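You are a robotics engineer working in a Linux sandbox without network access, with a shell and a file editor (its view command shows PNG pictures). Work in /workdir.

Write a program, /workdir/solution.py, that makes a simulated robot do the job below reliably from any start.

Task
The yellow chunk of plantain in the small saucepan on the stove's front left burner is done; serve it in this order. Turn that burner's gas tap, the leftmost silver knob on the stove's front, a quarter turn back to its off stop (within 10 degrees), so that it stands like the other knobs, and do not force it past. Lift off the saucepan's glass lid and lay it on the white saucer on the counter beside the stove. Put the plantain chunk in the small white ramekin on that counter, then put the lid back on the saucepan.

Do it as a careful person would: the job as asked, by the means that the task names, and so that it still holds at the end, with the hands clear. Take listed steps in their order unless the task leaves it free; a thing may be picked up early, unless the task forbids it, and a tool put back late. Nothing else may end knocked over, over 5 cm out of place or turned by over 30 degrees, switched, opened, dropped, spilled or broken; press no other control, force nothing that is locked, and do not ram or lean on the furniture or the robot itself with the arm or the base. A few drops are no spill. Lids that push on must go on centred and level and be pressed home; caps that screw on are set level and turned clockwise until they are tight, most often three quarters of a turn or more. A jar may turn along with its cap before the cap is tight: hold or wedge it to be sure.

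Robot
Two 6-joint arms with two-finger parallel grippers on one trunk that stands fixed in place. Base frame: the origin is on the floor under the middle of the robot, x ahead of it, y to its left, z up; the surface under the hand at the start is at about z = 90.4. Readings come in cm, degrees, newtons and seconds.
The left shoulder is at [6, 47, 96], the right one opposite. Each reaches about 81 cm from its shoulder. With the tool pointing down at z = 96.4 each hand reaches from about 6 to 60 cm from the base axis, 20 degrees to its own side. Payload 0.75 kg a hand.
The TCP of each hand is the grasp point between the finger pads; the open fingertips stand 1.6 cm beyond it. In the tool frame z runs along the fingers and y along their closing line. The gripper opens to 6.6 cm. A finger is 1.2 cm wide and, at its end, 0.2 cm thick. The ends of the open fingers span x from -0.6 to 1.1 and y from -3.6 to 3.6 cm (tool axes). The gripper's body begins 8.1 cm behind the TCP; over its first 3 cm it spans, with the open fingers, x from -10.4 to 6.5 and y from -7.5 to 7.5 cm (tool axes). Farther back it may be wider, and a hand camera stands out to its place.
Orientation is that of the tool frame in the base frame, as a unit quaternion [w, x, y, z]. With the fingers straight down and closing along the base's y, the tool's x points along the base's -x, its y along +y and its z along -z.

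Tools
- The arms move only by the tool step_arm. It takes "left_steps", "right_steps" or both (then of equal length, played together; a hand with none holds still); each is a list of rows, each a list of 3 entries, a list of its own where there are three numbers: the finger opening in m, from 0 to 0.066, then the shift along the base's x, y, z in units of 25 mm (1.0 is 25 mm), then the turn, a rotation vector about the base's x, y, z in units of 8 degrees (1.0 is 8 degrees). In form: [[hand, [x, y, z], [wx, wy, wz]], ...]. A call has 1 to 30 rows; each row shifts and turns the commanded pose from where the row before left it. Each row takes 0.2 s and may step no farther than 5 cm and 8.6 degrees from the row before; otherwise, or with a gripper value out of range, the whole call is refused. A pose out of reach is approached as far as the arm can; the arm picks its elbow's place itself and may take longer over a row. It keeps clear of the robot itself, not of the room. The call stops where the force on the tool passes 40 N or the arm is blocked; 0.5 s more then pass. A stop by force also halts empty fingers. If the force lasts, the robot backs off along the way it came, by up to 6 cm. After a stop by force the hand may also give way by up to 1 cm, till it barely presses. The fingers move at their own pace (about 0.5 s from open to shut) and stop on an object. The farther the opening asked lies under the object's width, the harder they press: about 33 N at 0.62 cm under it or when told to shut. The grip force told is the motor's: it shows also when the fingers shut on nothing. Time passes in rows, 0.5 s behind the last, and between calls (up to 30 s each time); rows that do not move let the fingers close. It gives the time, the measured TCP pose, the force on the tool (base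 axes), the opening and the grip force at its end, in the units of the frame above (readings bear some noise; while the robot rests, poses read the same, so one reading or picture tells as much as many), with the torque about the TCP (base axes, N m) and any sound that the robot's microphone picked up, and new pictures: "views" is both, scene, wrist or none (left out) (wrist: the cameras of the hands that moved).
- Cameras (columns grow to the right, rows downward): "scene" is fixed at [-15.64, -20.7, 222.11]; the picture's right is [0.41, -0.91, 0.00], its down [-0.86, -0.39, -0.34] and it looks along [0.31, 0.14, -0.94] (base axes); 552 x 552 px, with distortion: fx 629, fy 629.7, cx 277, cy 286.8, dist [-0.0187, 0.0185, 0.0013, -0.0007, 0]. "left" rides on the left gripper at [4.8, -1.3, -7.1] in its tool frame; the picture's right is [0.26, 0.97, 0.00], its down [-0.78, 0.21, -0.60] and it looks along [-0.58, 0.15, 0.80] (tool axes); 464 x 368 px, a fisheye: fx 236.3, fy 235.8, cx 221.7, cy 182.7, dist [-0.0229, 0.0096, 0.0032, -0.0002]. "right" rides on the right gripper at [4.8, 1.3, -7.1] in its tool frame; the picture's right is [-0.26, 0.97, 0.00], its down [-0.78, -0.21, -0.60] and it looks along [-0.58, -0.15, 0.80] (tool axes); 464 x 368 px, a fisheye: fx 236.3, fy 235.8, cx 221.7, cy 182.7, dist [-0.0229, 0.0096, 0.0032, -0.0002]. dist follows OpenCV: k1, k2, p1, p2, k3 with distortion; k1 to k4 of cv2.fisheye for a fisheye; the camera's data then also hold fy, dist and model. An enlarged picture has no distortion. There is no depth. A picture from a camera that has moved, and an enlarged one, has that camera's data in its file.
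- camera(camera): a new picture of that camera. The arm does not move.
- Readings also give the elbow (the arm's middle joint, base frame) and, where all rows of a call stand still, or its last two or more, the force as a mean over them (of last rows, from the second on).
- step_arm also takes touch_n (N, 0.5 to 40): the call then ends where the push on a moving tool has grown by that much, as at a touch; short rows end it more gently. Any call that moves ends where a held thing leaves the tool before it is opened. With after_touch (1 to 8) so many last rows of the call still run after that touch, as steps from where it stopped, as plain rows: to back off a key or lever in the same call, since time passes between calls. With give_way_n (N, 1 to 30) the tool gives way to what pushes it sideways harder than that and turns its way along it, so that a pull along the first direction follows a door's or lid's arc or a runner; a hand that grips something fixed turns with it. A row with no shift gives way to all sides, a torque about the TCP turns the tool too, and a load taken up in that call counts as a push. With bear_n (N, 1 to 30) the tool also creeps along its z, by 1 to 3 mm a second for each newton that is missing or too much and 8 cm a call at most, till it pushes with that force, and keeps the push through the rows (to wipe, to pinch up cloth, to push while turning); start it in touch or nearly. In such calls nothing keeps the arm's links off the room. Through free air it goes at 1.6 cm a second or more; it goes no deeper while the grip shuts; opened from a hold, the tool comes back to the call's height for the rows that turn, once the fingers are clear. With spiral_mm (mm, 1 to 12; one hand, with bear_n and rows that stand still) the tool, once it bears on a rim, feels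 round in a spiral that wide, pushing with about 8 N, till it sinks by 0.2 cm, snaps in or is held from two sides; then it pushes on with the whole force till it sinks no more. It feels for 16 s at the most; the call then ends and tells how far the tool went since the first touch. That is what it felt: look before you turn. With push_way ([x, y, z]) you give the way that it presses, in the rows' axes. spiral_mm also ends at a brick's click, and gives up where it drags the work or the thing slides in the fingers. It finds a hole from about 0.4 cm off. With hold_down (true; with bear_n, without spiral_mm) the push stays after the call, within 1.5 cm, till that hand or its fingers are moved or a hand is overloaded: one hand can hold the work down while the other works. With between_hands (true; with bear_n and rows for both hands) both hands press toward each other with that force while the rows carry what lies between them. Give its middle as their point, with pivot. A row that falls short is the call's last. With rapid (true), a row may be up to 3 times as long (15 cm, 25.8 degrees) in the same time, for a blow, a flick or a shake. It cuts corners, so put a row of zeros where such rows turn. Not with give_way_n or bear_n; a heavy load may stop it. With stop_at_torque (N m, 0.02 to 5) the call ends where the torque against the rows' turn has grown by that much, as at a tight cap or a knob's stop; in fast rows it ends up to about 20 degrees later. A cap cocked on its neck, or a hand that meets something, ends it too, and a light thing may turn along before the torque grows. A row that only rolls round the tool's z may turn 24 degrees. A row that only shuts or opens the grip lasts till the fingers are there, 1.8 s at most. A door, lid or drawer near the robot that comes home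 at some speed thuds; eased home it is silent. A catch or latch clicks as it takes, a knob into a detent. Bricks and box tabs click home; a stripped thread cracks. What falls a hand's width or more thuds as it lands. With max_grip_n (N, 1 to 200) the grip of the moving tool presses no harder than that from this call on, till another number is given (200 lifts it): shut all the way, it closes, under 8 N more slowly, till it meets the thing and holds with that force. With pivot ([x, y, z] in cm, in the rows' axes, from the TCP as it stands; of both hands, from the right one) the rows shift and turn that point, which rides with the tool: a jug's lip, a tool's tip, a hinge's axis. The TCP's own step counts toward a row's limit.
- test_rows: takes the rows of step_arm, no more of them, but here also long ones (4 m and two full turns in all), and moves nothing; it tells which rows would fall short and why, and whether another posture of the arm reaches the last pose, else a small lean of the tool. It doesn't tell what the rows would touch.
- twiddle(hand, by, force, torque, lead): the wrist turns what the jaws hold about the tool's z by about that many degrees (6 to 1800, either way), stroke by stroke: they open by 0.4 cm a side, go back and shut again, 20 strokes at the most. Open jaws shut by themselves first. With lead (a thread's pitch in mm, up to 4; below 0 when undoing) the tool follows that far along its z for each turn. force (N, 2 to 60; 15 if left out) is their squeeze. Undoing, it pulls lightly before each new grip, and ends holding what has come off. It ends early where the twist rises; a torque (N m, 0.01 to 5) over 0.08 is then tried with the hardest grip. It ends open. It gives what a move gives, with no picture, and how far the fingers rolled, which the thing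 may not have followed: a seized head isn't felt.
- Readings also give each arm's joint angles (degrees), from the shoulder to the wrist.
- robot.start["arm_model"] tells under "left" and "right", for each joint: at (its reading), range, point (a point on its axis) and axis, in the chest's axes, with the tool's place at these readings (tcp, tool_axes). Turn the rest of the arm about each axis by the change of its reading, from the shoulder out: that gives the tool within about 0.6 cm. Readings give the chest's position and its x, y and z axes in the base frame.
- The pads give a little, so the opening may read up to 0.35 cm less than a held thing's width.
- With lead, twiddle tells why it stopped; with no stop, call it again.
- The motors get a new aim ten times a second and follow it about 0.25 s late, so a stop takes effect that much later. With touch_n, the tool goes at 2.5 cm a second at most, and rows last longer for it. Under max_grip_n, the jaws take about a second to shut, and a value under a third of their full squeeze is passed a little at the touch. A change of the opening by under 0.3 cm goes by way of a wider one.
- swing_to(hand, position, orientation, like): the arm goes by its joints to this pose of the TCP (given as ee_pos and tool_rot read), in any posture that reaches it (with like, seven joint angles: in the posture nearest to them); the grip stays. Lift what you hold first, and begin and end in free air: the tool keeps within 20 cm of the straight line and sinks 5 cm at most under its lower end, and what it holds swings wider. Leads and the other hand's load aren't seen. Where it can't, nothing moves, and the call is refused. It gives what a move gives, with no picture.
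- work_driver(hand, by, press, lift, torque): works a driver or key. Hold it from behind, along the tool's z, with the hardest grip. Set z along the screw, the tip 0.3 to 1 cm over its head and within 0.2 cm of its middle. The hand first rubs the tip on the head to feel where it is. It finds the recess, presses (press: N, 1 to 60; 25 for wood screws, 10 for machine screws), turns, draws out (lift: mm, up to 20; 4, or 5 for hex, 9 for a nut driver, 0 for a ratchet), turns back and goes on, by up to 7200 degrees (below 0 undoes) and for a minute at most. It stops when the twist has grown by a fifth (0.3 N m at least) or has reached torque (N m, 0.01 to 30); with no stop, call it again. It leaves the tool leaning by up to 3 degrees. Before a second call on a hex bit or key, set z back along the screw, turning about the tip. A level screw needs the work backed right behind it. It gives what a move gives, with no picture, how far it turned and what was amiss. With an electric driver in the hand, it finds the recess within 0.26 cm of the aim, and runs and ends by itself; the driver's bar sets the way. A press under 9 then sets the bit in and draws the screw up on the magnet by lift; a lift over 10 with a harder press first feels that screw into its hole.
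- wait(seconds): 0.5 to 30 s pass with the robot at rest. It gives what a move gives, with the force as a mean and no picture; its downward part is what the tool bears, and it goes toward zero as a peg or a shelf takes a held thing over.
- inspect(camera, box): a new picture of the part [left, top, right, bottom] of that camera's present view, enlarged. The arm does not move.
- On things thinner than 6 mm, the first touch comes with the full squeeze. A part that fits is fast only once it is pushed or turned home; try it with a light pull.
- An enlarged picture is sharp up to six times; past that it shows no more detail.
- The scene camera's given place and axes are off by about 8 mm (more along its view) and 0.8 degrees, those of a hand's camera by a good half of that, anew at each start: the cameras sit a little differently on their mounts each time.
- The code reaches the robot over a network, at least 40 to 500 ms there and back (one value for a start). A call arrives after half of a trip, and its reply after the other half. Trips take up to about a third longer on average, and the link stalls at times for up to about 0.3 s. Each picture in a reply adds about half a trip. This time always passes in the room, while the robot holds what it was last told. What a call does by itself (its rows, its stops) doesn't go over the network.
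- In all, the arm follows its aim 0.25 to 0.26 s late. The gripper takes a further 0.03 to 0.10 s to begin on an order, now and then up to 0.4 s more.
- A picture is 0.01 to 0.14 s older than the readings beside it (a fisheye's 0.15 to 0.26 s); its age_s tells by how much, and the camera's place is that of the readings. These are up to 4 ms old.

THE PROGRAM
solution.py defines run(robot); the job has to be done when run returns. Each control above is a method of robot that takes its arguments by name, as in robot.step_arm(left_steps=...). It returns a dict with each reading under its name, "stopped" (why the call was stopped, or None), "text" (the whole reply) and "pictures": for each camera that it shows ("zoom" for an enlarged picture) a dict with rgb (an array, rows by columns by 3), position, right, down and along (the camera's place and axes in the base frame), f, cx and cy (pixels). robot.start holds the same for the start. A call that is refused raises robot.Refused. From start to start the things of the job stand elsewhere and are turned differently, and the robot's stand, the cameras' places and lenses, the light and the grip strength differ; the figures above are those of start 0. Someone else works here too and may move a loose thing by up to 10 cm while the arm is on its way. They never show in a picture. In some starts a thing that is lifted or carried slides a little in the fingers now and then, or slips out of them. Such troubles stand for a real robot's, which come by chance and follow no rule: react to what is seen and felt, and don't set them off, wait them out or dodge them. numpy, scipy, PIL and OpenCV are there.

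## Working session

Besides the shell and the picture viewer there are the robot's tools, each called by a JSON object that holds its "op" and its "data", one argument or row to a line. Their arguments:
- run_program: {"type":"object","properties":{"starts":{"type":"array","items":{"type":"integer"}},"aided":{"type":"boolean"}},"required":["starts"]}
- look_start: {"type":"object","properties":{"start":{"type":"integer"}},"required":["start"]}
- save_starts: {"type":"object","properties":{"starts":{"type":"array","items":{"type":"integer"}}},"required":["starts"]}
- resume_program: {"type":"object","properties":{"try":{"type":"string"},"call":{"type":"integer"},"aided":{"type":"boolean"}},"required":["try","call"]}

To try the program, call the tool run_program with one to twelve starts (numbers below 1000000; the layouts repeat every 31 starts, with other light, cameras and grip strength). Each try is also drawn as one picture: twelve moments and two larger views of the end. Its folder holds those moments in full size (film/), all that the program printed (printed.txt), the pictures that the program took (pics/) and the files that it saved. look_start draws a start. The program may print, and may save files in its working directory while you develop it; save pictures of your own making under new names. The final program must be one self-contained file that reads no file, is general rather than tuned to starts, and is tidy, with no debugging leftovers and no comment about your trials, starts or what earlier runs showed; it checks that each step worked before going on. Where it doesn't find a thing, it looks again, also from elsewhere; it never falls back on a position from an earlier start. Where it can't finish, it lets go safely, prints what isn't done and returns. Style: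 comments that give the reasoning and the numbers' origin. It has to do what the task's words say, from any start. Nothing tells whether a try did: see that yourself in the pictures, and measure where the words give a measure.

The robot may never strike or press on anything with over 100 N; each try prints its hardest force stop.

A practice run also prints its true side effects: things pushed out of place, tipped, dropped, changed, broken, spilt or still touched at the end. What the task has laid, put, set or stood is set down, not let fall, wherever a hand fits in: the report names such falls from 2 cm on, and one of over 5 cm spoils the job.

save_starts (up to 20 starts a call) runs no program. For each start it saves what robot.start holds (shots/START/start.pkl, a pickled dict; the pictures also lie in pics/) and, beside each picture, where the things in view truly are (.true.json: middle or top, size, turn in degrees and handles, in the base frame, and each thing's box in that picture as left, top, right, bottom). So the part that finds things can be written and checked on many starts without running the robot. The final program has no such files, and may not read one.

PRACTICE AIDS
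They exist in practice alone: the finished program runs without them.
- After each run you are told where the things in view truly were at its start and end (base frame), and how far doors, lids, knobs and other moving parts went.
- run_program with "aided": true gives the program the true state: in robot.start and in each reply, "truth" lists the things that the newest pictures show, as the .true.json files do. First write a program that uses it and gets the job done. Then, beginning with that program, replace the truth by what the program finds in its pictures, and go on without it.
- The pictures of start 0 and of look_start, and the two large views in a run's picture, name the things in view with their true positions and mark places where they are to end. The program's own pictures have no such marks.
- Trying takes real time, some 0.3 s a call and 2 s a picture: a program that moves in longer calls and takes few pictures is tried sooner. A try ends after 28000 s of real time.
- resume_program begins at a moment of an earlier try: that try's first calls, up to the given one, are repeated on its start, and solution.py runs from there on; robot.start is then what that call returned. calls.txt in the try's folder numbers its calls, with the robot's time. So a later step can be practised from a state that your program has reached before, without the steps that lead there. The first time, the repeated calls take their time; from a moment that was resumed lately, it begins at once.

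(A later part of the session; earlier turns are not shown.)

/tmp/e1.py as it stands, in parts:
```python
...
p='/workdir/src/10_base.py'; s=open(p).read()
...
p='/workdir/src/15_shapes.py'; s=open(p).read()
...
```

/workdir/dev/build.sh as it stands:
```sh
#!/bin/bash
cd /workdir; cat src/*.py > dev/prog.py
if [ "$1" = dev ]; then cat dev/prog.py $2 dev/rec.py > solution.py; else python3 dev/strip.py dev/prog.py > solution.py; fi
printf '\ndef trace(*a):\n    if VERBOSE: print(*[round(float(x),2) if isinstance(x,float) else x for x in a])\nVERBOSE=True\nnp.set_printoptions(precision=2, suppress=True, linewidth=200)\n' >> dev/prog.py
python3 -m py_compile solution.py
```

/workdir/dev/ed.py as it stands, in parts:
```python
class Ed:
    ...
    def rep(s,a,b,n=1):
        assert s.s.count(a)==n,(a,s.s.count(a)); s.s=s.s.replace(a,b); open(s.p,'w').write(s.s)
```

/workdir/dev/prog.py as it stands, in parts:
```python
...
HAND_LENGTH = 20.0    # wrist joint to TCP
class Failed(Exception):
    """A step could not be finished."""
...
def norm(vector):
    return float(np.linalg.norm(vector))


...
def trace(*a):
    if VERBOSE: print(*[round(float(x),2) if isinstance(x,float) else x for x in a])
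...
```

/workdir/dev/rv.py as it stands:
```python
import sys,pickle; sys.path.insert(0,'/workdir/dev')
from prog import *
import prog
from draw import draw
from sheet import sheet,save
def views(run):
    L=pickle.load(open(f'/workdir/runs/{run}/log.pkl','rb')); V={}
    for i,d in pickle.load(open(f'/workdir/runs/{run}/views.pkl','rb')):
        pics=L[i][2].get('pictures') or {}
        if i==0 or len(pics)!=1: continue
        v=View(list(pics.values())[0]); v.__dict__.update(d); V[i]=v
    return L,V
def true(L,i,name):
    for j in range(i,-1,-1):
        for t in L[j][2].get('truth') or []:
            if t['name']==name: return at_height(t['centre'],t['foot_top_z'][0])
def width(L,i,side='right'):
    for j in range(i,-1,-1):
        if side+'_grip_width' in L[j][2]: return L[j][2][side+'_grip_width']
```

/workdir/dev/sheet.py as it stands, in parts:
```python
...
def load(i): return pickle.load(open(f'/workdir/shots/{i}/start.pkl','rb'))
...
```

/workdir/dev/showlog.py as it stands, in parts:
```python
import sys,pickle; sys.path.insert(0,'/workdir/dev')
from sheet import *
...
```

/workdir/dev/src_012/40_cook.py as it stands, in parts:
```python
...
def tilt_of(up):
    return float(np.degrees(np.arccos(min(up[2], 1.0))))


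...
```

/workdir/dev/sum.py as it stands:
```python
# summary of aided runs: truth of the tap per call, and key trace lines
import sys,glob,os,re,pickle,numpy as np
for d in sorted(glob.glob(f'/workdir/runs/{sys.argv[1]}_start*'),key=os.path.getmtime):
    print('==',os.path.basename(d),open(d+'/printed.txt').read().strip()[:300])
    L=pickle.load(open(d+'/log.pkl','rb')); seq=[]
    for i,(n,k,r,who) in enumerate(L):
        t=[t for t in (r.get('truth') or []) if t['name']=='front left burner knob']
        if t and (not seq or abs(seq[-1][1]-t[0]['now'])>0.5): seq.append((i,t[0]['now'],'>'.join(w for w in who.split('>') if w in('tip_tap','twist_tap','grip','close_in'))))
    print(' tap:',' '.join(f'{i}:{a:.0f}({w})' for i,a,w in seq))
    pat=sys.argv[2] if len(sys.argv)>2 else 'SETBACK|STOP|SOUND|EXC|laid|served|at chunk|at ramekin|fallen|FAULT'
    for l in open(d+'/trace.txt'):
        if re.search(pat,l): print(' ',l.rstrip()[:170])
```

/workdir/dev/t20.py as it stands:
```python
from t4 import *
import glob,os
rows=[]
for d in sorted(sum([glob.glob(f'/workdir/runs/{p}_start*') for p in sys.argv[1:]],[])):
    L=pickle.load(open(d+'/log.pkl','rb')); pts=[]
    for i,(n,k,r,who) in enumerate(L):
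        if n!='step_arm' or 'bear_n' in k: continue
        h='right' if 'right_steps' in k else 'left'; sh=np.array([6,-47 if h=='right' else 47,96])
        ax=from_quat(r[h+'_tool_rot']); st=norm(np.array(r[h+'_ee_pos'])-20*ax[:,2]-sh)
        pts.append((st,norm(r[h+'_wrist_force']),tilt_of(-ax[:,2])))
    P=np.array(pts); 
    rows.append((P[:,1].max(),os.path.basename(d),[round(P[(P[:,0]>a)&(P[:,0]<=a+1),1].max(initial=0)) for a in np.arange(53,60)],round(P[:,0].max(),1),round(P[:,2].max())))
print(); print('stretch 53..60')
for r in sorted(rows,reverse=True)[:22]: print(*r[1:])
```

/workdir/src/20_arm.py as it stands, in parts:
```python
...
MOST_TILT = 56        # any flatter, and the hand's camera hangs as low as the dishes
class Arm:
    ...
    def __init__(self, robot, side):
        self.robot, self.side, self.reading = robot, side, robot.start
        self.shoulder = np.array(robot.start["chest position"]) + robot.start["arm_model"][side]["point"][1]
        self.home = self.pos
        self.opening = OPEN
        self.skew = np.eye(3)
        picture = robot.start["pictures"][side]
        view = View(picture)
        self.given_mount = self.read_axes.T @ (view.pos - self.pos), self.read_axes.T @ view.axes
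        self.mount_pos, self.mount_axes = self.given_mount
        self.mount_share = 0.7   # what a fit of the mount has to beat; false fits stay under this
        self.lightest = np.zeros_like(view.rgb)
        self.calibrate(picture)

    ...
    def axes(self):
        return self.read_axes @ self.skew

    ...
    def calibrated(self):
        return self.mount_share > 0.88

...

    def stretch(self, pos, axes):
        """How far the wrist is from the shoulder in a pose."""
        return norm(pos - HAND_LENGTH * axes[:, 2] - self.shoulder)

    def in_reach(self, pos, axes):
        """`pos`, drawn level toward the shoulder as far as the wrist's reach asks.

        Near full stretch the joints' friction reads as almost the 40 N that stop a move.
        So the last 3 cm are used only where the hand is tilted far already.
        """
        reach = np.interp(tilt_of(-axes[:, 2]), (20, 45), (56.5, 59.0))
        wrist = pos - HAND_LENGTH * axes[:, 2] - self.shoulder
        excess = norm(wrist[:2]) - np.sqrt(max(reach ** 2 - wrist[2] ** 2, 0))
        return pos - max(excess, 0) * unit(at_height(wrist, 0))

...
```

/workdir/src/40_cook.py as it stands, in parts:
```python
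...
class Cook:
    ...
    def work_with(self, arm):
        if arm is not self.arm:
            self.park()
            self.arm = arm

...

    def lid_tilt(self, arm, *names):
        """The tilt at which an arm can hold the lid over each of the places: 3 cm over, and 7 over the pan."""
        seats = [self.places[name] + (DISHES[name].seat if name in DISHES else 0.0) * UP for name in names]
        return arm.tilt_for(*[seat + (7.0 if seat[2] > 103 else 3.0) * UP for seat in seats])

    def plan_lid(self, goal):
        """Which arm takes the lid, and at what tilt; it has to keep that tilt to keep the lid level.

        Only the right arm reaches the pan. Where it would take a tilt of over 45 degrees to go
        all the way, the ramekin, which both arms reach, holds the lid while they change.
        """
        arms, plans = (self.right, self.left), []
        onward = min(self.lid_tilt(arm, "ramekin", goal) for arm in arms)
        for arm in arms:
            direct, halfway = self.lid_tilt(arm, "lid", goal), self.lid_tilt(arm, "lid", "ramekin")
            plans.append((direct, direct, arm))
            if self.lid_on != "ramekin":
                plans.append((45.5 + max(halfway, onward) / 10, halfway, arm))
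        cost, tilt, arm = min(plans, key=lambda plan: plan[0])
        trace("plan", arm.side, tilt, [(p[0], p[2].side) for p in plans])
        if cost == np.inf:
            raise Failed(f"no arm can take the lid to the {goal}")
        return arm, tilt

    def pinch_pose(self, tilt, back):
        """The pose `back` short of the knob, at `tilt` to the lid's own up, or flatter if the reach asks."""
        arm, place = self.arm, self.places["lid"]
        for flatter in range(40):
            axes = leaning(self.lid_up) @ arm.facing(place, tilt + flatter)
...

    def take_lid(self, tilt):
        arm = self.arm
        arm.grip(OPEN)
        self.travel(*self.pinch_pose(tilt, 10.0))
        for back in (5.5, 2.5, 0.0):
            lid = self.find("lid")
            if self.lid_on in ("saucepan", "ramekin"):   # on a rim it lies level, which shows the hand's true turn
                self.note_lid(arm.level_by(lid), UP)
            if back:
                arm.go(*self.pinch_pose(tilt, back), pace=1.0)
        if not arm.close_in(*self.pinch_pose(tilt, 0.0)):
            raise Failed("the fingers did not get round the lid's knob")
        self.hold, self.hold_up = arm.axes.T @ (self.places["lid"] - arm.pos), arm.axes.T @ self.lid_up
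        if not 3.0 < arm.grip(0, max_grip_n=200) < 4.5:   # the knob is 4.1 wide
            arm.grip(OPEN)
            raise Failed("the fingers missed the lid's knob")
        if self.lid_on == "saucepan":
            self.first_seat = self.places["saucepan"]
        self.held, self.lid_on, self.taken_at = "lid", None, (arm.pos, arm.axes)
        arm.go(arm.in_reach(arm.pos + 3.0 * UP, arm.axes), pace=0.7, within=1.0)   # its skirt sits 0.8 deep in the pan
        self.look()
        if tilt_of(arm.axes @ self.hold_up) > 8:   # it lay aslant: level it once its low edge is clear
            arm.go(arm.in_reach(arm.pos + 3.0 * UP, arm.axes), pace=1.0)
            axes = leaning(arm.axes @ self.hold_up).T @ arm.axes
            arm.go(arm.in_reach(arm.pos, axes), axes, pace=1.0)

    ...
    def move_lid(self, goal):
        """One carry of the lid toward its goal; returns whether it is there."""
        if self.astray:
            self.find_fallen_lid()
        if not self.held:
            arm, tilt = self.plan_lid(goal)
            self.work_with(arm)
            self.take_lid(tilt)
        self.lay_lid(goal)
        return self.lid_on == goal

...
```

```bash
cd /workdir; python3 - <<'EOF'
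import sys; sys.path.insert(0,'/workdir/dev')
from ed import Ed
e=Ed('src/20_arm.py')
e.rep('self.mount_share = 0.7   # what a fit of the mount has to beat; false fits stay under this','self.mount_share = 0.75   # what a fit of the mount has to beat; false fits stay under 0.65')
e.rep('return self.mount_share > 0.88','return self.mount_share > 0.85')
e.rep('''    def stretch(self, pos, axes):
        """How far the wrist is from the shoulder in a pose."""
        return norm(pos - HAND_LENGTH * axes[:, 2] - self.shoulder)
''','''    def wrist(self, pos, axes):
        """From the shoulder to the wrist in a true pose, as the motors have it."""
        return pos - HAND_LENGTH * (axes @ self.skew.T)[:, 2] - self.shoulder

    def stretch(self, pos, axes):
        return norm(self.wrist(pos, axes))
''')
e.rep('''        So the last 3 cm are used only where the hand is tilted far already.
        """
        reach = np.interp(tilt_of(-axes[:, 2]), (20, 45), (56.5, 59.0))
        wrist = pos - HAND_LENGTH * axes[:, 2] - self.shoulder
''','''        It is up to 28 N at 56.5 cm and 35 N at 58, which is used only where the hand is tilted far already.
        """
        reach = np.interp(tilt_of(-axes[:, 2]), (20, 45), (56.5, 58.0))
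        wrist = self.wrist(pos, axes)
''')
e=Ed('src/40_cook.py')
e.rep('''    def lid_tilt(self, arm, *names):''','''    def lid_tilt(self, arm, names):''')
e.rep('''        """Which arm takes the lid, and at what tilt; it has to keep that tilt to keep the lid level.

        Only the right arm reaches the pan. Where it would take a tilt of over 45 degrees to go
        all the way, the ramekin, which both arms reach, holds the lid while they change.
        """
        arms, plans = (self.right, self.left), []
        onward = min(self.lid_tilt(arm, "ramekin", goal) for arm in arms)
        for arm in arms:
            direct, halfway = self.lid_tilt(arm, "lid", goal), self.lid_tilt(arm, "lid", "ramekin")
            plans.append((direct, direct, arm))
            if self.lid_on != "ramekin":
                plans.append((45.5 + max(halfway, onward) / 10, halfway, arm))
        cost, tilt, arm = min(plans, key=lambda plan: plan[0])
        trace("plan", arm.side, tilt, [(p[0], p[2].side) for p in plans])
        if cost == np.inf:
            raise Failed(f"no arm can take the lid to the {goal}")
        return arm, tilt

    def pinch_pose(self, tilt, back):
        """The pose `back` short of the knob, at `tilt` to the lid's own up, or flatter if the reach asks."""
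        arm, place = self.arm, self.places["lid"]
''','''        """Which arm takes the lid, and to which dish. It has to keep its tilt all the way to keep the lid level.

        Only the right arm reaches the pan. Where it would take a tilt of over 45 degrees to go
        all the way, the ramekin, which both arms reach, holds the lid while they change.
        """
        arms, plans = (self.right, self.left), []
        onward = min(self.lid_tilt(arm, ("ramekin", goal)) for arm in arms)
        for arm in arms:
            plans.append((self.lid_tilt(arm, ("lid", goal)), arm, goal))
            if self.lid_on != "ramekin":
                plans.append((45.5 + max(self.lid_tilt(arm, ("lid", "ramekin")), onward) / 10, arm, "ramekin"))
        cost, arm, dish = min(plans, key=lambda plan: plan[0])
        trace("plan", arm.side, dish, [(p[0], p[1].side) for p in plans])
        if cost == np.inf:
            raise Failed(f"no arm can take the lid to the {goal}")
        return arm, dish

    def pinch_pose(self, dish, back):
        """The pose `back` short of the knob, tilted to the lid's own up as the carry to `dish` asks, or flatter."""
        arm, place = self.arm, self.places["lid"]
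        tilt = min(self.lid_tilt(arm, ("lid", dish)), MOST_TILT)
''')
e.rep('def take_lid(self, tilt):','def take_lid(self, dish):')
e.rep('self.pinch_pose(tilt, ','self.pinch_pose(dish, ',3)
e.rep('''            arm, tilt = self.plan_lid(goal)
            self.work_with(arm)
            self.take_lid(tilt)''','''            arm, dish = self.plan_lid(goal)
            self.work_with(arm)
            self.take_lid(dish)''')
EOF
dev/build.sh dev
```

```text
(no output)
```

{"op": "run_program", "data": {
  "starts": [114,120,128,151,153,154,50,133],
  "aided": true
}}

```text
start 114: the program ran to its end; ended at 185 s after 144 calls; force stops 0; side effects: none; picture: runs/028_start114/film.png
truly, at the start (base frame, cm): front left burner knob middle [28.1, -32.4, 85.4], turned to 90.0 degrees (shut 0.0, open 160.0); saucepan lid middle [43.5, -35.8, 103.0], turned -90.0 degrees; saucer middle [54.9, -9.1, 90.9], turned 100.0 degrees; fried plantain chunk middle [43.5, -35.8, 95.3], turned -90.0 degrees; ramekin middle [34.7, -12.3, 92.5], turned -97.0 degrees; saucepan middle [41.1, -41.7, 97.5], turned -112.0 degrees; back left burner knob middle [28.1, -39.9, 85.4], turned to 0.0 degrees (shut 0.0, open 160.0); oven knob middle [28.1, -50.0, 85.4], turned to 0.0 degrees (shut 0.0, open 210.0); stew pot lid middle [47.5, -64.0, 104.3], turned -90.0 degrees; spark button middle [28.5, -26.0, 85.1], slid to -0.0 (shut 0.0, open 0.4); gas valve middle [20.0, -75.8, 116.8], turned to -0.0 degrees (shut 0.0, open 90.0); stew pot middle [47.5, -64.0, 97.7], turned -30.0 degrees; back right burner knob middle [28.1, -59.8, 85.4], turned to 0.0 degrees (shut 0.0, open 160.0); tall pot lid middle [68.5, -36.8, 108.0], turned -90.0 degrees; front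 right burner knob middle [28.1, -67.6, 85.4], turned to 0.0 degrees (shut 0.0, open 160.0); white mug middle [71.4, 45.0, 137.2], turned -91.0 degrees
truly, at the end (base frame, cm): front left burner knob middle [28.1, -32.4, 85.4], turned to -0.0 degrees (shut 0.0, open 160.0); saucepan lid middle [43.5, -35.9, 103.0], turned -90.0 degrees; saucer middle [54.9, -9.1, 90.9], turned 100.0 degrees; fried plantain chunk middle [34.7, -12.2, 92.1], turned -56.0 degrees; ramekin middle [34.7, -12.3, 92.5], turned -97.0 degrees; saucepan middle [41.1, -41.7, 97.5], turned -112.0 degrees; back left burner knob middle [28.1, -39.9, 85.4], turned to 0.0 degrees (shut 0.0, open 160.0); stew pot lid middle [47.5, -64.0, 104.3], turned -90.0 degrees; oven knob middle [28.1, -50.0, 85.4], turned to 0.0 degrees (shut 0.0, open 210.0); spark button middle [28.5, -26.0, 85.1], slid to -0.0 (shut 0.0, open 0.4); stew pot middle [47.5, -64.0, 97.7], turned -30.0 degrees; back right burner knob middle [28.1, -59.8, 85.4], turned to 0.0 degrees (shut 0.0, open 160.0); tall pot lid middle [68.5, -36.8, 108.0], turned -90.0 degrees; white mug middle [71.4, 45.0, 137.2], turned -91.0 degrees; front right burner knob middle [28.1, -67.6, 85.4], turned to 0.0 degrees (shut 0.0, open 160.0)
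truly, parts that move: front left burner knob turns from 0 (shut) to 160 (open) degrees: 90 at the start, -0 to 90 on the way, -0 at the end; back left burner knob turns from 0 (shut) to 160 (open) degrees: 0 at the start, 0 to 0 on the way, 0 at the end; oven knob turns from 0 (shut) to 210 (open) degrees: 0 at the start, 0 to 0 on the way, 0 at the end; spark button slides from 0 (shut) to 4 (open) mm: -0 at the start, -0 to -0 on the way, -0 at the end; gas valve turns from 0 (shut) to 90 (open) degrees: -0 at the start, -0 to -0 on the way, -0 at the end; back right burner knob turns from 0 (shut) to 160 (open) degrees: 0 at the start, 0 to 0 on the way, 0 at the end; front right burner knob turns from 0 (shut) to 160 (open) degrees: 0 at the start, 0 to 0 on the way, 0 at the end; oven door turns from 0 (shut) to 88 (open) degrees: -0 at the start, -0 to -0 on the way, -0 at the end

start 120: the program ran to its end; ended at 418 s after 221 calls; force stops 0; side effects: none; picture: runs/028_start120/film.png
truly, at the start (base frame, cm): front left burner knob middle [28.1, -17.4, 85.4], turned to 90.0 degrees (shut 0.0, open 160.0); saucepan lid middle [43.5, -20.8, 103.0], turned -90.0 degrees; saucer middle [54.4, 6.1, 90.9], turned 176.0 degrees; fried plantain chunk middle [43.5, -20.8, 95.3], turned -90.0 degrees; ramekin middle [34.7, 2.5, 92.5], turned -5.0 degrees; saucepan middle [41.1, -26.7, 97.5], turned -112.0 degrees; stew pot lid middle [47.5, -49.0, 104.3], turned -90.0 degrees; gas valve middle [20.0, -60.8, 116.8], turned to -0.0 degrees (shut 0.0, open 90.0); oven knob middle [28.1, -35.0, 85.4], turned to 0.0 degrees (shut 0.0, open 210.0); back left burner knob middle [28.1, -24.9, 85.4], turned to 0.0 degrees (shut 0.0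, open 160.0); stew pot middle [47.5, -49.0, 97.7], turned -30.0 degrees; back right burner knob middle [28.1, -44.8, 85.4], turned to 0.0 degrees (shut 0.0, open 160.0); spark button middle [28.5, -11.0, 85.1], slid to -0.0 (shut 0.0, open 0.4); front right burner knob middle [28.1, -52.6, 85.4], turned to 0.0 degrees (shut 0.0, open 160.0); tall pot lid middle [68.5, -21.8, 108.0], turned -90.0 degrees; tall pot middle [68.5, -21.8, 99.6], turned -70.0 degrees
truly, at the end (base frame, cm): front left burner knob middle [28.1, -17.4, 85.4], turned to -0.0 degrees (shut 0.0, open 160.0); saucepan lid middle [43.6, -20.8, 103.0], turned -90.0 degrees; saucer middle [54.4, 6.1, 90.9], turned 176.0 degrees; fried plantain chunk middle [34.8, 3.0, 92.1], turned -66.0 degrees; ramekin middle [34.7, 2.5, 92.5], turned -5.0 degrees; saucepan middle [41.1, -26.7, 97.5], turned -112.0 degrees; stew pot lid middle [47.5, -49.0, 104.3], turned -90.0 degrees; back left burner knob middle [28.1, -24.9, 85.4], turned to 0.0 degrees (shut 0.0, open 160.0); oven knob middle [28.1, -35.0, 85.4], turned to 0.0 degrees (shut 0.0, open 210.0); gas valve middle [20.0, -60.8, 116.8], turned to -0.0 degrees (shut 0.0, open 90.0); stew pot middle [47.5, -49.0, 97.7], turned -30.0 degrees; back right burner knob middle [28.1, -44.8, 85.4], turned to 0.0 degrees (shut 0.0, open 160.0); spark button middle [28.5, -11.0, 85.1], slid to -0.0 (shut 0.0, open 0.4); front right burner knob middle [28.1, -52.6, 85.4], turned to 0.0 degrees (shut 0.0, open 160.0); tall pot lid middle [68.5, -21.8, 108.0], turned -90.0 degrees; tall pot middle [68.5, -21.8, 99.6], turned -70.0 degrees
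truly, parts that move: front left burner knob turns from 0 (shut) to 160 (open) degrees: 90 at the start, -0 to 90 on the way, -0 at the end; gas valve turns from 0 (shut) to 90 (open) degrees: -0 at the start, -0 to -0 on the way, -0 at the end; oven knob turns from 0 (shut) to 210 (open) degrees: 0 at the start, 0 to 0 on the way, 0 at the end; back left burner knob turns from 0 (shut) to 160 (open) degrees: 0 at the start, 0 to 0 on the way, 0 at the end; back right burner knob turns from 0 (shut) to 160 (open) degrees: 0 at the start, 0 to 0 on the way, 0 at the end; spark button slides from 0 (shut) to 4 (open) mm: -0 at the start, -0 to -0 on the way, -0 at the end; front right burner knob turns from 0 (shut) to 160 (open) degrees: 0 at the start, 0 to 0 on the way, 0 at the end; oven door turns from 0 (shut) to 88 (open) degrees: -0 at the start, -0 to -0 on the way, -0 at the end

start 128: the program ran to its end; ended at 357 s after 223 calls; force stops 0; side effects: none; picture: runs/028_start128/film.png
truly, at the start (base frame, cm): front left burner knob middle [38.1, -17.4, 85.4], turned to 90.0 degrees (shut 0.0, open 160.0); saucepan lid middle [53.5, -20.8, 103.0], turned -90.0 degrees; saucer middle [61.3, 11.4, 90.9], turned 1.0 degrees; fried plantain chunk middle [53.5, -20.8, 95.3], turned -90.0 degrees; ramekin middle [45.4, 7.1, 92.5], turned -106.0 degrees; saucepan middle [51.1, -26.7, 97.5], turned -112.0 degrees; back left burner knob middle [38.1, -24.9, 85.4], turned to 0.0 degrees (shut 0.0, open 160.0); oven knob middle [38.1, -35.0, 85.4], turned to 0.0 degrees (shut 0.0, open 210.0); spark button middle [38.5, -11.0, 85.1], slid to -0.0 (shut 0.0, open 0.4); gas valve middle [30.0, -60.8, 116.8], turned to -0.0 degrees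 (shut 0.0, open 90.0); back right burner knob middle [38.1, -44.8, 85.4], turned to 0.0 degrees (shut 0.0, open 160.0); stew pot lid middle [57.5, -49.0, 104.3], turned -90.0 degrees
truly, at the end (base frame, cm): front left burner knob middle [38.1, -17.4, 85.4], turned to -0.0 degrees (shut 0.0, open 160.0); saucepan lid middle [53.6, -20.8, 103.0], turned -97.0 degrees; saucer middle [61.3, 11.4, 90.9], turned 1.0 degrees; fried plantain chunk middle [46.4, 8.3, 92.1], turned -65.0 degrees; ramekin middle [45.4, 7.1, 92.5], turned -107.0 degrees; saucepan middle [51.1, -26.7, 97.5], turned -112.0 degrees; back left burner knob middle [38.1, -24.9, 85.4], turned to 0.0 degrees (shut 0.0, open 160.0); oven knob middle [38.1, -35.0, 85.4], turned to 0.0 degrees (shut 0.0, open 210.0); spark button middle [38.5, -11.0, 85.1], slid to -0.0 (shut 0.0, open 0.4); gas valve middle [30.0, -60.8, 116.8], turned to -0.0 degrees (shut 0.0, open 90.0); back right burner knob middle [38.1, -44.8, 85.4], turned to 0.0 degrees (shut 0.0, open 160.0); stew pot lid middle [57.5, -49.0, 104.3], turned -90.0 degrees
truly, parts that move: front left burner knob turns from 0 (shut) to 160 (open) degrees: 90 at the start, -0 to 90 on the way, -0 at the end; back left burner knob turns from 0 (shut) to 160 (open) degrees: 0 at the start, 0 to 0 on the way, 0 at the end; oven knob turns from 0 (shut) to 210 (open) degrees: 0 at the start, 0 to 0 on the way, 0 at the end; spark button slides from 0 (shut) to 4 (open) mm: -0 at the start, -0 to -0 on the way, -0 at the end; gas valve turns from 0 (shut) to 90 (open) degrees: -0 at the start, -0 to -0 on the way, -0 at the end; back right burner knob turns from 0 (shut) to 160 (open) degrees: 0 at the start, 0 to 0 on the way, 0 at the end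; front right burner knob turns from 0 (shut) to 160 (open) degrees: 0 at the start, 0 to 0 on the way, 0 at the end; oven door turns from 0 (shut) to 88 (open) degrees: -0 at the start, -0 to -0 on the way, -0 at the end

start 151: the program ran to its end; ended at 358 s after 219 calls; force stops 0; side effects: none; picture: runs/028_start151/film.png
truly, at the start (base frame, cm): front left burner knob middle [28.1, -17.4, 85.4], turned to 90.0 degrees (shut 0.0, open 160.0); saucepan lid middle [43.5, -20.8, 103.0], turned -90.0 degrees; saucer middle [54.4, 6.1, 90.9], turned 176.0 degrees; fried plantain chunk middle [43.5, -20.8, 95.3], turned -90.0 degrees; ramekin middle [34.7, 2.5, 92.5], turned -5.0 degrees; saucepan middle [41.1, -26.7, 97.5], turned -112.0 degrees; stew pot lid middle [47.5, -49.0, 104.3], turned -90.0 degrees; back left burner knob middle [28.1, -24.9, 85.4], turned to 0.0 degrees (shut 0.0, open 160.0); oven knob middle [28.1, -35.0, 85.4], turned to 0.0 degrees (shut 0.0, open 210.0); stew pot middle [47.5, -49.0, 97.7], turned -30.0 degrees; back right burner knob middle [28.1, -44.8, 85.4], turned to 0.0 degrees (shut 0.0, open 160.0); spark button middle [28.5, -11.0, 85.1], slid to -0.0 (shut 0.0, open 0.4); tall pot lid middle [68.5, -21.8, 108.0], turned -90.0 degrees; front right burner knob middle [28.1, -52.6, 85.4], turned to 0.0 degrees (shut 0.0, open 160.0); tall pot middle [68.5, -21.8, 99.6], turned -70.0 degrees
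truly, at the end (base frame, cm): front left burner knob middle [28.1, -17.4, 85.4], turned to -0.0 degrees (shut 0.0, open 160.0); saucepan lid middle [43.4, -20.8, 103.0], turned -90.0 degrees; saucer middle [54.5, 6.1, 90.9], turned 176.0 degrees; fried plantain chunk middle [34.7, 2.9, 92.1], turned -65.0 degrees; ramekin middle [34.7, 2.5, 92.5], turned -5.0 degrees; saucepan middle [41.1, -26.7, 97.5], turned -112.0 degrees; stew pot lid middle [47.5, -49.0, 104.3], turned -90.0 degrees; back left burner knob middle [28.1, -24.9, 85.4], turned to 0.0 degrees (shut 0.0, open 160.0); gas valve middle [20.0, -60.8, 116.8], turned to -0.0 degrees (shut 0.0, open 90.0); oven knob middle [28.1, -35.0, 85.4], turned to 0.0 degrees (shut 0.0, open 210.0); stew pot middle [47.5, -49.0, 97.7], turned -30.0 degrees; back right burner knob middle [28.1, -44.8, 85.4], turned to 0.0 degrees (shut 0.0, open 160.0); spark button middle [28.5, -11.0, 85.1], slid to -0.0 (shut 0.0, open 0.4); tall pot lid middle [68.5, -21.8, 108.0], turned -90.0 degrees; front right burner knob middle [28.1, -52.6, 85.4], turned to 0.0 degrees (shut 0.0, open 160.0); hood fan middle [65.0, -28.4, 145.6], turned to 0.0 degrees (shut 0.0, open 360.0)
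truly, parts that move: front left burner knob turns from 0 (shut) to 160 (open) degrees: 90 at the start, -0 to 90 on the way, -0 at the end; back left burner knob turns from 0 (shut) to 160 (open) degrees: 0 at the start, 0 to 0 on the way, 0 at the end; oven knob turns from 0 (shut) to 210 (open) degrees: 0 at the start, 0 to 0 on the way, 0 at the end; back right burner knob turns from 0 (shut) to 160 (open) degrees: 0 at the start, 0 to 0 on the way, 0 at the end; spark button slides from 0 (shut) to 4 (open) mm: -0 at the start, -0 to -0 on the way, -0 at the end; front right burner knob turns from 0 (shut) to 160 (open) degrees: 0 at the start, 0 to 0 on the way, 0 at the end; oven door turns from 0 (shut) to 88 (open) degrees: -0 at the start, -0 to -0 on the way, -0 at the end; hood fan turns from 0 (shut) to 360 (open) degrees: 0 at the start, 0 to 0 on the way, 0 at the end

start 153: the program ran to its end; ended at 315 s after 229 calls; force stops 0; side effects: none; picture: runs/028_start153/film.png
truly, at the start (base frame, cm): front left burner knob middle [38.1, -17.4, 85.4], turned to 90.0 degrees (shut 0.0, open 160.0); saucepan lid middle [53.5, -20.8, 103.0], turned -90.0 degrees; saucer middle [61.5, 13.1, 90.9], turned 75.0 degrees; fried plantain chunk middle [53.5, -20.8, 95.3], turned -90.0 degrees; ramekin middle [46.3, 6.8, 92.5], turned -95.0 degrees; saucepan middle [51.1, -26.7, 97.5], turned -112.0 degrees; back left burner knob middle [38.1, -24.9, 85.4], turned to 0.0 degrees (shut 0.0, open 160.0); spark button middle [38.5, -11.0, 85.1], slid to -0.0 (shut 0.0, open 0.4); oven knob middle [38.1, -35.0, 85.4], turned to 0.0 degrees (shut 0.0, open 210.0); gas valve middle [30.0, -60.8, 116.8], turned to -0.0 degrees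 (shut 0.0, open 90.0); back right burner knob middle [38.1, -44.8, 85.4], turned to 0.0 degrees (shut 0.0, open 160.0); stew pot lid middle [57.5, -49.0, 104.3], turned -90.0 degrees
truly, at the end (base frame, cm): front left burner knob middle [38.1, -17.4, 85.4], turned to -0.0 degrees (shut 0.0, open 160.0); saucepan lid middle [53.5, -20.7, 103.0], turned -90.0 degrees; saucer middle [61.5, 13.1, 90.9], turned 74.0 degrees; fried plantain chunk middle [47.3, 8.1, 92.1], turned -68.0 degrees; ramekin middle [46.3, 6.8, 92.5], turned -95.0 degrees; saucepan middle [51.1, -26.7, 97.5], turned -112.0 degrees; back left burner knob middle [38.1, -24.9, 85.4], turned to 0.0 degrees (shut 0.0, open 160.0); spark button middle [38.5, -11.0, 85.1], slid to -0.0 (shut 0.0, open 0.4); oven knob middle [38.1, -35.0, 85.4], turned to 0.0 degrees (shut 0.0, open 210.0); gas valve middle [30.0, -60.8, 116.8], turned to -0.0 degrees (shut 0.0, open 90.0); back right burner knob middle [38.1, -44.8, 85.4], turned to 0.0 degrees (shut 0.0, open 160.0); stew pot lid middle [57.5, -49.0, 104.3], turned -90.0 degrees
truly, parts that move: front left burner knob turns from 0 (shut) to 160 (open) degrees: 90 at the start, -0 to 90 on the way, -0 at the end; back left burner knob turns from 0 (shut) to 160 (open) degrees: 0 at the start, 0 to 0 on the way, 0 at the end; spark button slides from 0 (shut) to 4 (open) mm: -0 at the start, -0 to -0 on the way, -0 at the end; oven knob turns from 0 (shut) to 210 (open) degrees: 0 at the start, 0 to 0 on the way, 0 at the end; gas valve turns from 0 (shut) to 90 (open) degrees: -0 at the start, -0 to -0 on the way, -0 at the end; back right burner knob turns from 0 (shut) to 160 (open) degrees: 0 at the start, 0 to 0 on the way, 0 at the end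; front right burner knob turns from 0 (shut) to 160 (open) degrees: 0 at the start, 0 to 0 on the way, 0 at the end; oven door turns from 0 (shut) to 88 (open) degrees: -0 at the start, -0 to -0 on the way, -0 at the end

start 154: the program ran to its end; ended at 214 s after 146 calls; force stops 0; side effects: none; picture: runs/028_start154/film.png
truly, at the start (base frame, cm): front left burner knob middle [33.1, -32.4, 85.4], turned to 90.0 degrees (shut 0.0, open 160.0); saucepan lid middle [48.5, -35.8, 103.0], turned -90.0 degrees; saucer middle [61.0, -9.8, 90.9], turned -42.0 degrees; fried plantain chunk middle [48.5, -35.8, 95.3], turned -90.0 degrees; ramekin middle [41.6, -5.4, 92.5], turned -81.0 degrees; saucepan middle [46.1, -41.7, 97.5], turned -112.0 degrees; spark button middle [33.5, -26.0, 85.1], slid to -0.0 (shut 0.0, open 0.4); back left burner knob middle [33.1, -39.9, 85.4], turned to 0.0 degrees (shut 0.0, open 160.0); oven knob middle [33.1, -50.0, 85.4], turned to 0.0 degrees (shut 0.0, open 210.0); back right burner knob middle [33.1, -59.8, 85.4], turned to 0.0 degrees (shut 0.0, open 160.0); stew pot lid middle [52.5, -64.0, 104.3], turned -90.0 degrees
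truly, at the end (base frame, cm): front left burner knob middle [33.1, -32.4, 85.4], turned to -0.0 degrees (shut 0.0, open 160.0); saucepan lid middle [48.4, -35.8, 103.0], turned -90.0 degrees; saucer middle [61.0, -9.8, 90.9], turned -42.0 degrees; fried plantain chunk middle [41.7, -5.2, 92.1], turned -55.0 degrees; ramekin middle [41.6, -5.4, 92.5], turned -81.0 degrees; saucepan middle [46.1, -41.7, 97.5], turned -112.0 degrees; spark button middle [33.5, -26.0, 85.1], slid to -0.0 (shut 0.0, open 0.4); back left burner knob middle [33.1, -39.9, 85.4], turned to 0.0 degrees (shut 0.0, open 160.0); oven knob middle [33.1, -50.0, 85.4], turned to 0.0 degrees (shut 0.0, open 210.0); stew pot lid middle [52.5, -64.0, 104.3], turned -90.0 degrees
truly, parts that move: front left burner knob turns from 0 (shut) to 160 (open) degrees: 90 at the start, -0 to 90 on the way, -0 at the end; spark button slides from 0 (shut) to 4 (open) mm: -0 at the start, -0 to -0 on the way, -0 at the end; back left burner knob turns from 0 (shut) to 160 (open) degrees: 0 at the start, 0 to 0 on the way, 0 at the end; oven knob turns from 0 (shut) to 210 (open) degrees: 0 at the start, 0 to 0 on the way, 0 at the end; back right burner knob turns from 0 (shut) to 160 (open) degrees: 0 at the start, 0 to 0 on the way, 0 at the end; gas valve turns from 0 (shut) to 90 (open) degrees: -0 at the start, -0 to -0 on the way, -0 at the end; front right burner knob turns from 0 (shut) to 160 (open) degrees: 0 at the start, 0 to 0 on the way, 0 at the end; oven door turns from 0 (shut) to 88 (open) degrees: -0 at the start, -0 to -0 on the way, -0 at the end

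start 50: the program ran to its end; ended at 302 s after 220 calls; force stops 0; side effects: none; picture: runs/028_start50/film.png
truly, at the start (base frame, cm): front left burner knob middle [28.1, -17.4, 85.4], turned to 90.0 degrees (shut 0.0, open 160.0); saucepan lid middle [43.5, -20.8, 103.0], turned -90.0 degrees; saucer middle [50.6, 13.7, 90.9], turned -67.0 degrees; fried plantain chunk middle [43.5, -20.8, 95.3], turned -90.0 degrees; ramekin middle [34.4, 9.2, 92.5], turned 85.0 degrees; saucepan middle [41.1, -26.7, 97.5], turned -112.0 degrees; back left burner knob middle [28.1, -24.9, 85.4], turned to 0.0 degrees (shut 0.0, open 160.0); oven knob middle [28.1, -35.0, 85.4], turned to 0.0 degrees (shut 0.0, open 210.0); spark button middle [28.5, -11.0, 85.1], slid to -0.0 (shut 0.0, open 0.4); stew pot lid middle [47.5, -49.0, 104.3], turned -90.0 degrees; back right burner knob middle [28.1, -44.8, 85.4], turned to 0.0 degrees (shut 0.0, open 160.0); stew pot middle [47.5, -49.0, 97.7], turned -30.0 degrees; tall pot lid middle [68.5, -21.8, 108.0], turned -90.0 degrees; front right burner knob middle [28.1, -52.6, 85.4], turned to 0.0 degrees (shut 0.0, open 160.0)
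truly, at the end (base frame, cm): front left burner knob middle [28.1, -17.4, 85.4], turned to -0.0 degrees (shut 0.0, open 160.0); saucepan lid middle [43.6, -20.8, 103.0], turned -94.0 degrees; saucer middle [50.6, 13.7, 90.9], turned -67.0 degrees; fried plantain chunk middle [34.9, 10.3, 92.1], turned -64.0 degrees; ramekin middle [34.4, 9.2, 92.5], turned 85.0 degrees; saucepan middle [41.1, -26.7, 97.5], turned -112.0 degrees; back left burner knob middle [28.1, -24.9, 85.4], turned to 0.0 degrees (shut 0.0, open 160.0); oven knob middle [28.1, -35.0, 85.4], turned to 0.0 degrees (shut 0.0, open 210.0); spark button middle [28.5, -11.0, 85.1], slid to -0.0 (shut 0.0, open 0.4); stew pot lid middle [47.5, -49.0, 104.3], turned -90.0 degrees; back right burner knob middle [28.1, -44.8, 85.4], turned to 0.0 degrees (shut 0.0, open 160.0); stew pot middle [47.5, -49.0, 97.7], turned -30.0 degrees; tall pot lid middle [68.5, -21.8, 108.0], turned -90.0 degrees; front right burner knob middle [28.1, -52.6, 85.4], turned to 0.0 degrees (shut 0.0, open 160.0)
truly, parts that move: front left burner knob turns from 0 (shut) to 160 (open) degrees: 90 at the start, -0 to 90 on the way, -0 at the end; back left burner knob turns from 0 (shut) to 160 (open) degrees: 0 at the start, 0 to 0 on the way, 0 at the end; oven knob turns from 0 (shut) to 210 (open) degrees: 0 at the start, 0 to 0 on the way, 0 at the end; spark button slides from 0 (shut) to 4 (open) mm: -0 at the start, -0 to -0 on the way, -0 at the end; back right burner knob turns from 0 (shut) to 160 (open) degrees: 0 at the start, 0 to 0 on the way, 0 at the end; front right burner knob turns from 0 (shut) to 160 (open) degrees: 0 at the start, 0 to 0 on the way, 0 at the end; oven door turns from 0 (shut) to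 88 (open) degrees: -0 at the start, -0 to -0 on the way, -0 at the end; gas lighter trigger slides from 0 (shut) to 4 (open) mm: -0 at the start, -0 to -0 on the way, -0 at the end

start 133: the program ran to its end; ended at 190 s after 143 calls; force stops 0; side effects: none; picture: runs/028_start133/film.png
truly, at the start (base frame, cm): front left burner knob middle [28.1, -17.4, 85.4], turned to 90.0 degrees (shut 0.0, open 160.0); saucepan lid middle [43.5, -20.8, 103.0], turned -90.0 degrees; saucer middle [51.4, 6.4, 90.9], turned -5.0 degrees; fried plantain chunk middle [43.5, -20.8, 95.3], turned -90.0 degrees; ramekin middle [35.4, 6.2, 92.5], turned 14.0 degrees; saucepan middle [41.1, -26.7, 97.5], turned -112.0 degrees; stew pot lid middle [47.5, -49.0, 104.3], turned -90.0 degrees; back left burner knob middle [28.1, -24.9, 85.4], turned to 0.0 degrees (shut 0.0, open 160.0); oven knob middle [28.1, -35.0, 85.4], turned to 0.0 degrees (shut 0.0, open 210.0); stew pot middle [47.5, -49.0, 97.7], turned -30.0 degrees; back right burner knob middle [28.1, -44.8, 85.4], turned to 0.0 degrees (shut 0.0, open 160.0); spark button middle [28.5, -11.0, 85.1], slid to -0.0 (shut 0.0, open 0.4); front right burner knob middle [28.1, -52.6, 85.4], turned to 0.0 degrees (shut 0.0, open 160.0); tall pot lid middle [68.5, -21.8, 108.0], turned -90.0 degrees; white mug middle [71.4, 47.8, 137.2], turned -91.0 degrees; tall pot middle [68.5, -21.8, 99.6], turned -70.0 degrees
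truly, at the end (base frame, cm): front left burner knob middle [28.1, -17.4, 85.4], turned to -0.0 degrees (shut 0.0, open 160.0); saucepan lid middle [43.6, -21.0, 103.0], turned -90.0 degrees; saucer middle [51.5, 6.5, 90.9], turned -5.0 degrees; fried plantain chunk middle [35.6, 7.1, 92.1], turned -63.0 degrees; ramekin middle [35.4, 6.2, 92.5], turned 14.0 degrees; saucepan middle [41.1, -26.7, 97.5], turned -112.0 degrees; stew pot lid middle [47.5, -49.0, 104.3], turned -90.0 degrees; gas valve middle [20.0, -60.8, 116.8], turned to -0.0 degrees (shut 0.0, open 90.0); stew pot middle [47.5, -49.0, 97.7], turned -30.0 degrees; oven knob middle [28.1, -35.0, 85.4], turned to 0.0 degrees (shut 0.0, open 210.0); back left burner knob middle [28.1, -24.9, 85.4], turned to 0.0 degrees (shut 0.0, open 160.0); back right burner knob middle [28.1, -44.8, 85.4], turned to 0.0 degrees (shut 0.0, open 160.0); spark button middle [28.5, -11.0, 85.1], slid to -0.0 (shut 0.0, open 0.4); tall pot lid middle [68.5, -21.8, 108.0], turned -90.0 degrees; front right burner knob middle [28.1, -52.6, 85.4], turned to 0.0 degrees (shut 0.0, open 160.0); white mug middle [71.4, 47.8, 137.2], turned -91.0 degrees
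truly, parts that move: front left burner knob turns from 0 (shut) to 160 (open) degrees: 90 at the start, -0 to 90 on the way, -0 at the end; back left burner knob turns from 0 (shut) to 160 (open) degrees: 0 at the start, 0 to 0 on the way, 0 at the end; oven knob turns from 0 (shut) to 210 (open) degrees: 0 at the start, 0 to 0 on the way, 0 at the end; back right burner knob turns from 0 (shut) to 160 (open) degrees: 0 at the start, 0 to 0 on the way, 0 at the end; spark button slides from 0 (shut) to 4 (open) mm: -0 at the start, -0 to -0 on the way, -0 at the end; front right burner knob turns from 0 (shut) to 160 (open) degrees: 0 at the start, 0 to 0 on the way, 0 at the end; oven door turns from 0 (shut) to 88 (open) degrees: -0 at the start, -0 to -0 on the way, -0 at the end; gas lighter trigger slides from 0 (shut) to 4 (open) mm: -0 at the start, -0 to -0 on the way, -0 at the end
```

```bash
cd /workdir; python3 dev/sum.py 028 'SETBACK|STOP|SOUND|EXC|laid|served|plan|at ramekin|fallen'; cd dev; python3 t20.py 028
```

```text
== 028_start114 
 tap: 0:90() 15:19(tip_tap) 29:-0(twist_tap)
  #41 plan right saucer [(27, 'right'), (48.2, 'right'), (inf, 'left'), (inf, 'left')]
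  #73 laid saucer [ 0.24 -0.02  0.1 ] [-0.51  0.68]
  #102 at ramekin True [-0.05  0.04 -0.05] [ 0.06  0.08 -2.45] 4.00
  #107 served [ 0.13  0.23 -1.8 ]
  #107 plan right saucepan [(26, 'right'), (48.1, 'right'), (inf, 'left'), (inf, 'left')]
  #142 laid saucepan [-0.03 -0.11  0.17] [0.11 0.23]
== 028_start133 
 tap: 0:90() 16:27(tip_tap) 30:-0(twist_tap)
  #42 plan right saucer [(48, 'right'), (48.4, 'right'), (inf, 'left'), (inf, 'left')]
  #73 laid saucer [0.12 0.17 0.14] [-0.86  0.02]
  #101 at ramekin True [ 0.   -0.02 -0.65] [ 0.24  0.44 -1.85] 20.00
  #106 served [ 0.11  0.86 -1.8 ]
  #106 plan right saucepan [(47, 'right'), (50.2, 'right'), (inf, 'left'), (48.2, 'left')]
  #141 laid saucepan [ 0.05 -0.06  0.01] [-0.65 -0.18]
== 028_start154 
 tap: 0:90() 16:38(tip_tap) 17:37(tip_tap) 28:36(twist_tap>grip) 29:-0(twist_tap)
  #41 plan right saucer [(40, 'right'), (49.5, 'right'), (inf, 'left'), (inf, 'left')]
  #74 laid saucer [0.22 0.06 0.06] [-0.99 -0.21]
  #104 at ramekin True [-0.02  0.   -0.35] [ 0.13  0.15 -2.35] 8.00
  #109 served [ 0.26  0.34 -1.8 ]
  #109 plan right saucepan [(41, 'right'), (49.6, 'right'), (inf, 'left'), (inf, 'left')]
  #144 laid saucepan [-0.02 -0.08 -0.01] [-0.57 -0.01]
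== 028_start50 
 tap: 0:90() 16:36(tip_tap) 17:35(tip_tap) 30:-0(twist_tap)
  #42 plan right ramekin [(inf, 'right'), (49.0, 'right'), (inf, 'left'), (inf, 'left')]
  #75 laid ramekin [ 0.49  0.1  -0.2 ] [0.07 0.38]
  #75 plan left saucer [(inf, 'right'), (8, 'left')]
  #110 laid saucer [-0.38 -0.43 -0.05] [2.06 1.04]
  #139 at ramekin True [-0.02  0.07  0.05] [ 0.28  0.56 -1.65] 25.00
  #144 served [ 0.67  1.24 -1.8 ]
  #144 plan left ramekin [(inf, 'right'), (inf, 'right'), (inf, 'left'), (48.7, 'left')]
  #182 laid ramekin [-0.06 -0.14 -0.12] [-0.17 -0.34]
  #182 plan right saucepan [(31, 'right'), (inf, 'left')]
  #218 laid saucepan [ 0.19 -0.26  0.05] [-0.22  0.29]
== 028_start153 
 tap: 0:90() 16:32(tip_tap) 17:30(tip_tap) 31:-0(twist_tap)
  #43 plan right ramekin [(inf, 'right'), (49.7, 'right'), (inf, 'left'), (inf, 'left')]
  #78 laid ramekin [0.02 0.33 0.29] [0.31 0.15]
  #78 plan left saucer [(inf, 'right'), (36, 'left')]
  #115 laid saucer [-0.03 -0.    0.07] [ 0.46 -0.56]
  #147 at ramekin False [-0.02 -0.21 -0.78] [ 0.55  0.72 -1.15] 36.00
  #152 served [ 0.99  1.42 -1.8 ]
  #152 plan left ramekin [(inf, 'right'), (inf, 'right'), (inf, 'left'), (49.8, 'left')]
  #191 laid ramekin [ 0.09 -0.07 -0.23] [0.1  0.01]
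  #191 plan right saucepan [(44, 'right'), (inf, 'left')]
  #227 laid saucepan [-0.17  0.03  0.16] [-0.26  0.5 ]
== 028_start151 
 tap: 0:90() 16:16(tip_tap) 31:-0(twist_tap)
  #43 plan right ramekin [(52, 'right'), (48.5, 'right'), (inf, 'left'), (inf, 'left')]
  #75 laid ramekin [-0.04  0.36 -0.32] [0.38 0.58]
  #75 plan left saucer [(49, 'right'), (30, 'left')]
  #110 laid saucer [ 0.19 -0.06 -0.11] [ 0.48 -0.53]
  #139 at ramekin True [ 0.03 -0.05 -0.1 ] [ 0.14  0.24 -2.35] 11.00
  #144 served [ 0.11  0.58 -1.8 ]
  #144 plan left ramekin [(51, 'right'), (50.6, 'right'), (inf, 'left'), (48.4, 'left')]
  #182 laid ramekin [-0.03  0.16 -0.3 ] [-0.36  0.5 ]
  #182 plan right saucepan [(19, 'right'), (inf, 'left')]
  #217 laid saucepan [-0.04  0.03  0.15] [-0.07  0.14]
== 028_start128 
 tap: 0:90() 15:28(tip_tap) 16:15(tip_tap) 28:15(twist_tap>grip) 29:-0(twist_tap)
  #41 plan right ramekin [(inf, 'right'), (49.8, 'right'), (inf, 'left'), (inf, 'left')]
  #74 laid ramekin [0.33 0.1  0.28] [0.2  0.29]
  #74 plan left saucer [(inf, 'right'), (36, 'left')]
  #110 laid saucer [ 0.1  -0.18 -0.02] [-0.72  0.81]
  #141 at ramekin True [ 0.02  0.   -0.14] [ 0.52  0.71 -0.95] 35.00
  #146 served [ 1.02  1.28 -1.8 ]
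  #146 plan left ramekin [(inf, 'right'), (inf, 'right'), (inf, 'left'), (49.8, 'left')]
  #185 laid ramekin [ 0.21 -0.24 -0.3 ] [ 0.17 -0.09]
  #185 plan right saucepan [(43, 'right'), (inf, 'left')]
  #221 laid saucepan [ 0.2  -0.05  0.02] [-0.72  0.02]
== 028_start120 
 tap: 0:90() 15:27(tip_tap) 30:-0(twist_tap)
  #42 plan right ramekin [(53, 'right'), (48.7, 'right'), (inf, 'left'), (inf, 'left')]
  #74 laid ramekin [-0.04  0.14 -0.31] [0.54 0.76]
  #74 plan left saucer [(50, 'right'), (32, 'left')]
  #111 laid saucer [ 0.26 -0.05 -0.06] [ 0.13 -0.77]
  #140 at ramekin True [0.04 0.11 0.16] [ 0.12  0.22 -2.05] 10.00
  #145 served [ 0.19  0.65 -1.8 ]
  #145 plan left ramekin [(51, 'right'), (50.6, 'right'), (inf, 'left'), (48.4, 'left')]
  #183 laid ramekin [-0.    0.08 -0.26] [-0.1  -0.01]
  #183 plan right saucepan [(19, 'right'), (inf, 'left')]
  #219 laid saucepan [0.11 0.16 0.11] [0.01 0.09]

stretch 53..60
028_start153 [24, 28, 27, 29, 35, 34, 35] 59.5 48
028_start128 [22, 30, 27, 29, 32, 34, 34] 59.4 45
028_start50 [25, 26, 27, 31, 32, 34, 34] 59.4 49
028_start154 [27, 25, 27, 32, 26, 9, 0] 58.0 52
028_start120 [26, 27, 28, 32, 31, 0, 0] 57.5 45
028_start151 [27, 28, 26, 32, 32, 0, 0] 57.3 42
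028_start114 [21, 26, 28, 32, 31, 0, 0] 57.5 42
028_start133 [25, 25, 22, 29, 30, 31, 0] 58.5 50
```

```bash
cd /workdir/dev; cat > t24.py <<'EOF'
# true height of the chunk / lid just before each release, and after
from t4 import *
import glob,os
for d in sorted(sum([glob.glob(f'/workdir/runs/{p}_start*') for p in sys.argv[1:]],[])):
    L=pickle.load(open(d+'/log.pkl','rb')); out=[]
    for i,(n,k,r,who) in enumerate(L):
        if who.endswith('release>grip>play'):
            name='fried plantain chunk' if 'plantain' in who else 'saucepan lid'
            a=[[t['centre'] for t in L[j][2].get('truth') or [] if t['name']==name] for j in (i-1,i)]
            if a[0] and a[1]: out.append(('chunk' if 'plantain' in who else 'lid')+' %.1f'%(a[0][0][2]-a[1][0][2]))
    print(os.path.basename(d),', '.join(out))
EOF
python3 t24.py 023 027 028
```

```text
023_start25 lid 0.0, lid 0.0, chunk 1.2, lid 0.3, lid 0.1
023_start41 lid 0.2, chunk 0.4, lid 0.3
023_start47 lid 0.0, lid 0.2, lid 0.0, chunk 0.6, lid 0.1, lid 0.0
023_start50 lid 0.0, lid 0.2, chunk 1.1, lid 0.3, lid 0.0
027_start113 lid 0.1, lid 0.4, chunk 1.0, lid 0.2, lid 0.1
027_start114 
027_start116 lid 0.0, lid 0.0, chunk 0.6, lid 0.2, lid 0.3
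027_start117 lid 0.1, chunk 0.4, lid 0.2
027_start119 lid 0.0, chunk 0.5, lid 0.2
027_start120 lid 0.0, lid 0.3, chunk 0.2, lid 0.2, lid 0.0
027_start121 lid 0.0, chunk 0.4, lid 0.2
027_start122 lid 0.0, lid 0.1, chunk 1.9, lid 0.1, lid 0.1
027_start123 lid 0.0, chunk 0.4, lid 0.2
028_start114 lid 0.1, chunk 0.3, lid 0.1
028_start120 lid 0.1, lid 0.1, chunk 1.2, lid 0.1, lid 0.0
028_start128 lid 0.0, lid 0.0, chunk 2.1, lid 0.2, lid 0.1
028_start133 lid 0.1, chunk 0.5, lid 0.1
028_start151 lid 0.2, lid 0.0, chunk 0.7, lid 0.2, lid 0.1
028_start153 lid 0.0, lid 0.0, chunk 0.9, lid 0.0, lid 0.0
028_start154 lid 0.1, chunk 0.2, lid 0.1
028_start50 lid 0.0, lid 0.2, chunk 1.4, lid 0.3, lid 0.2
```

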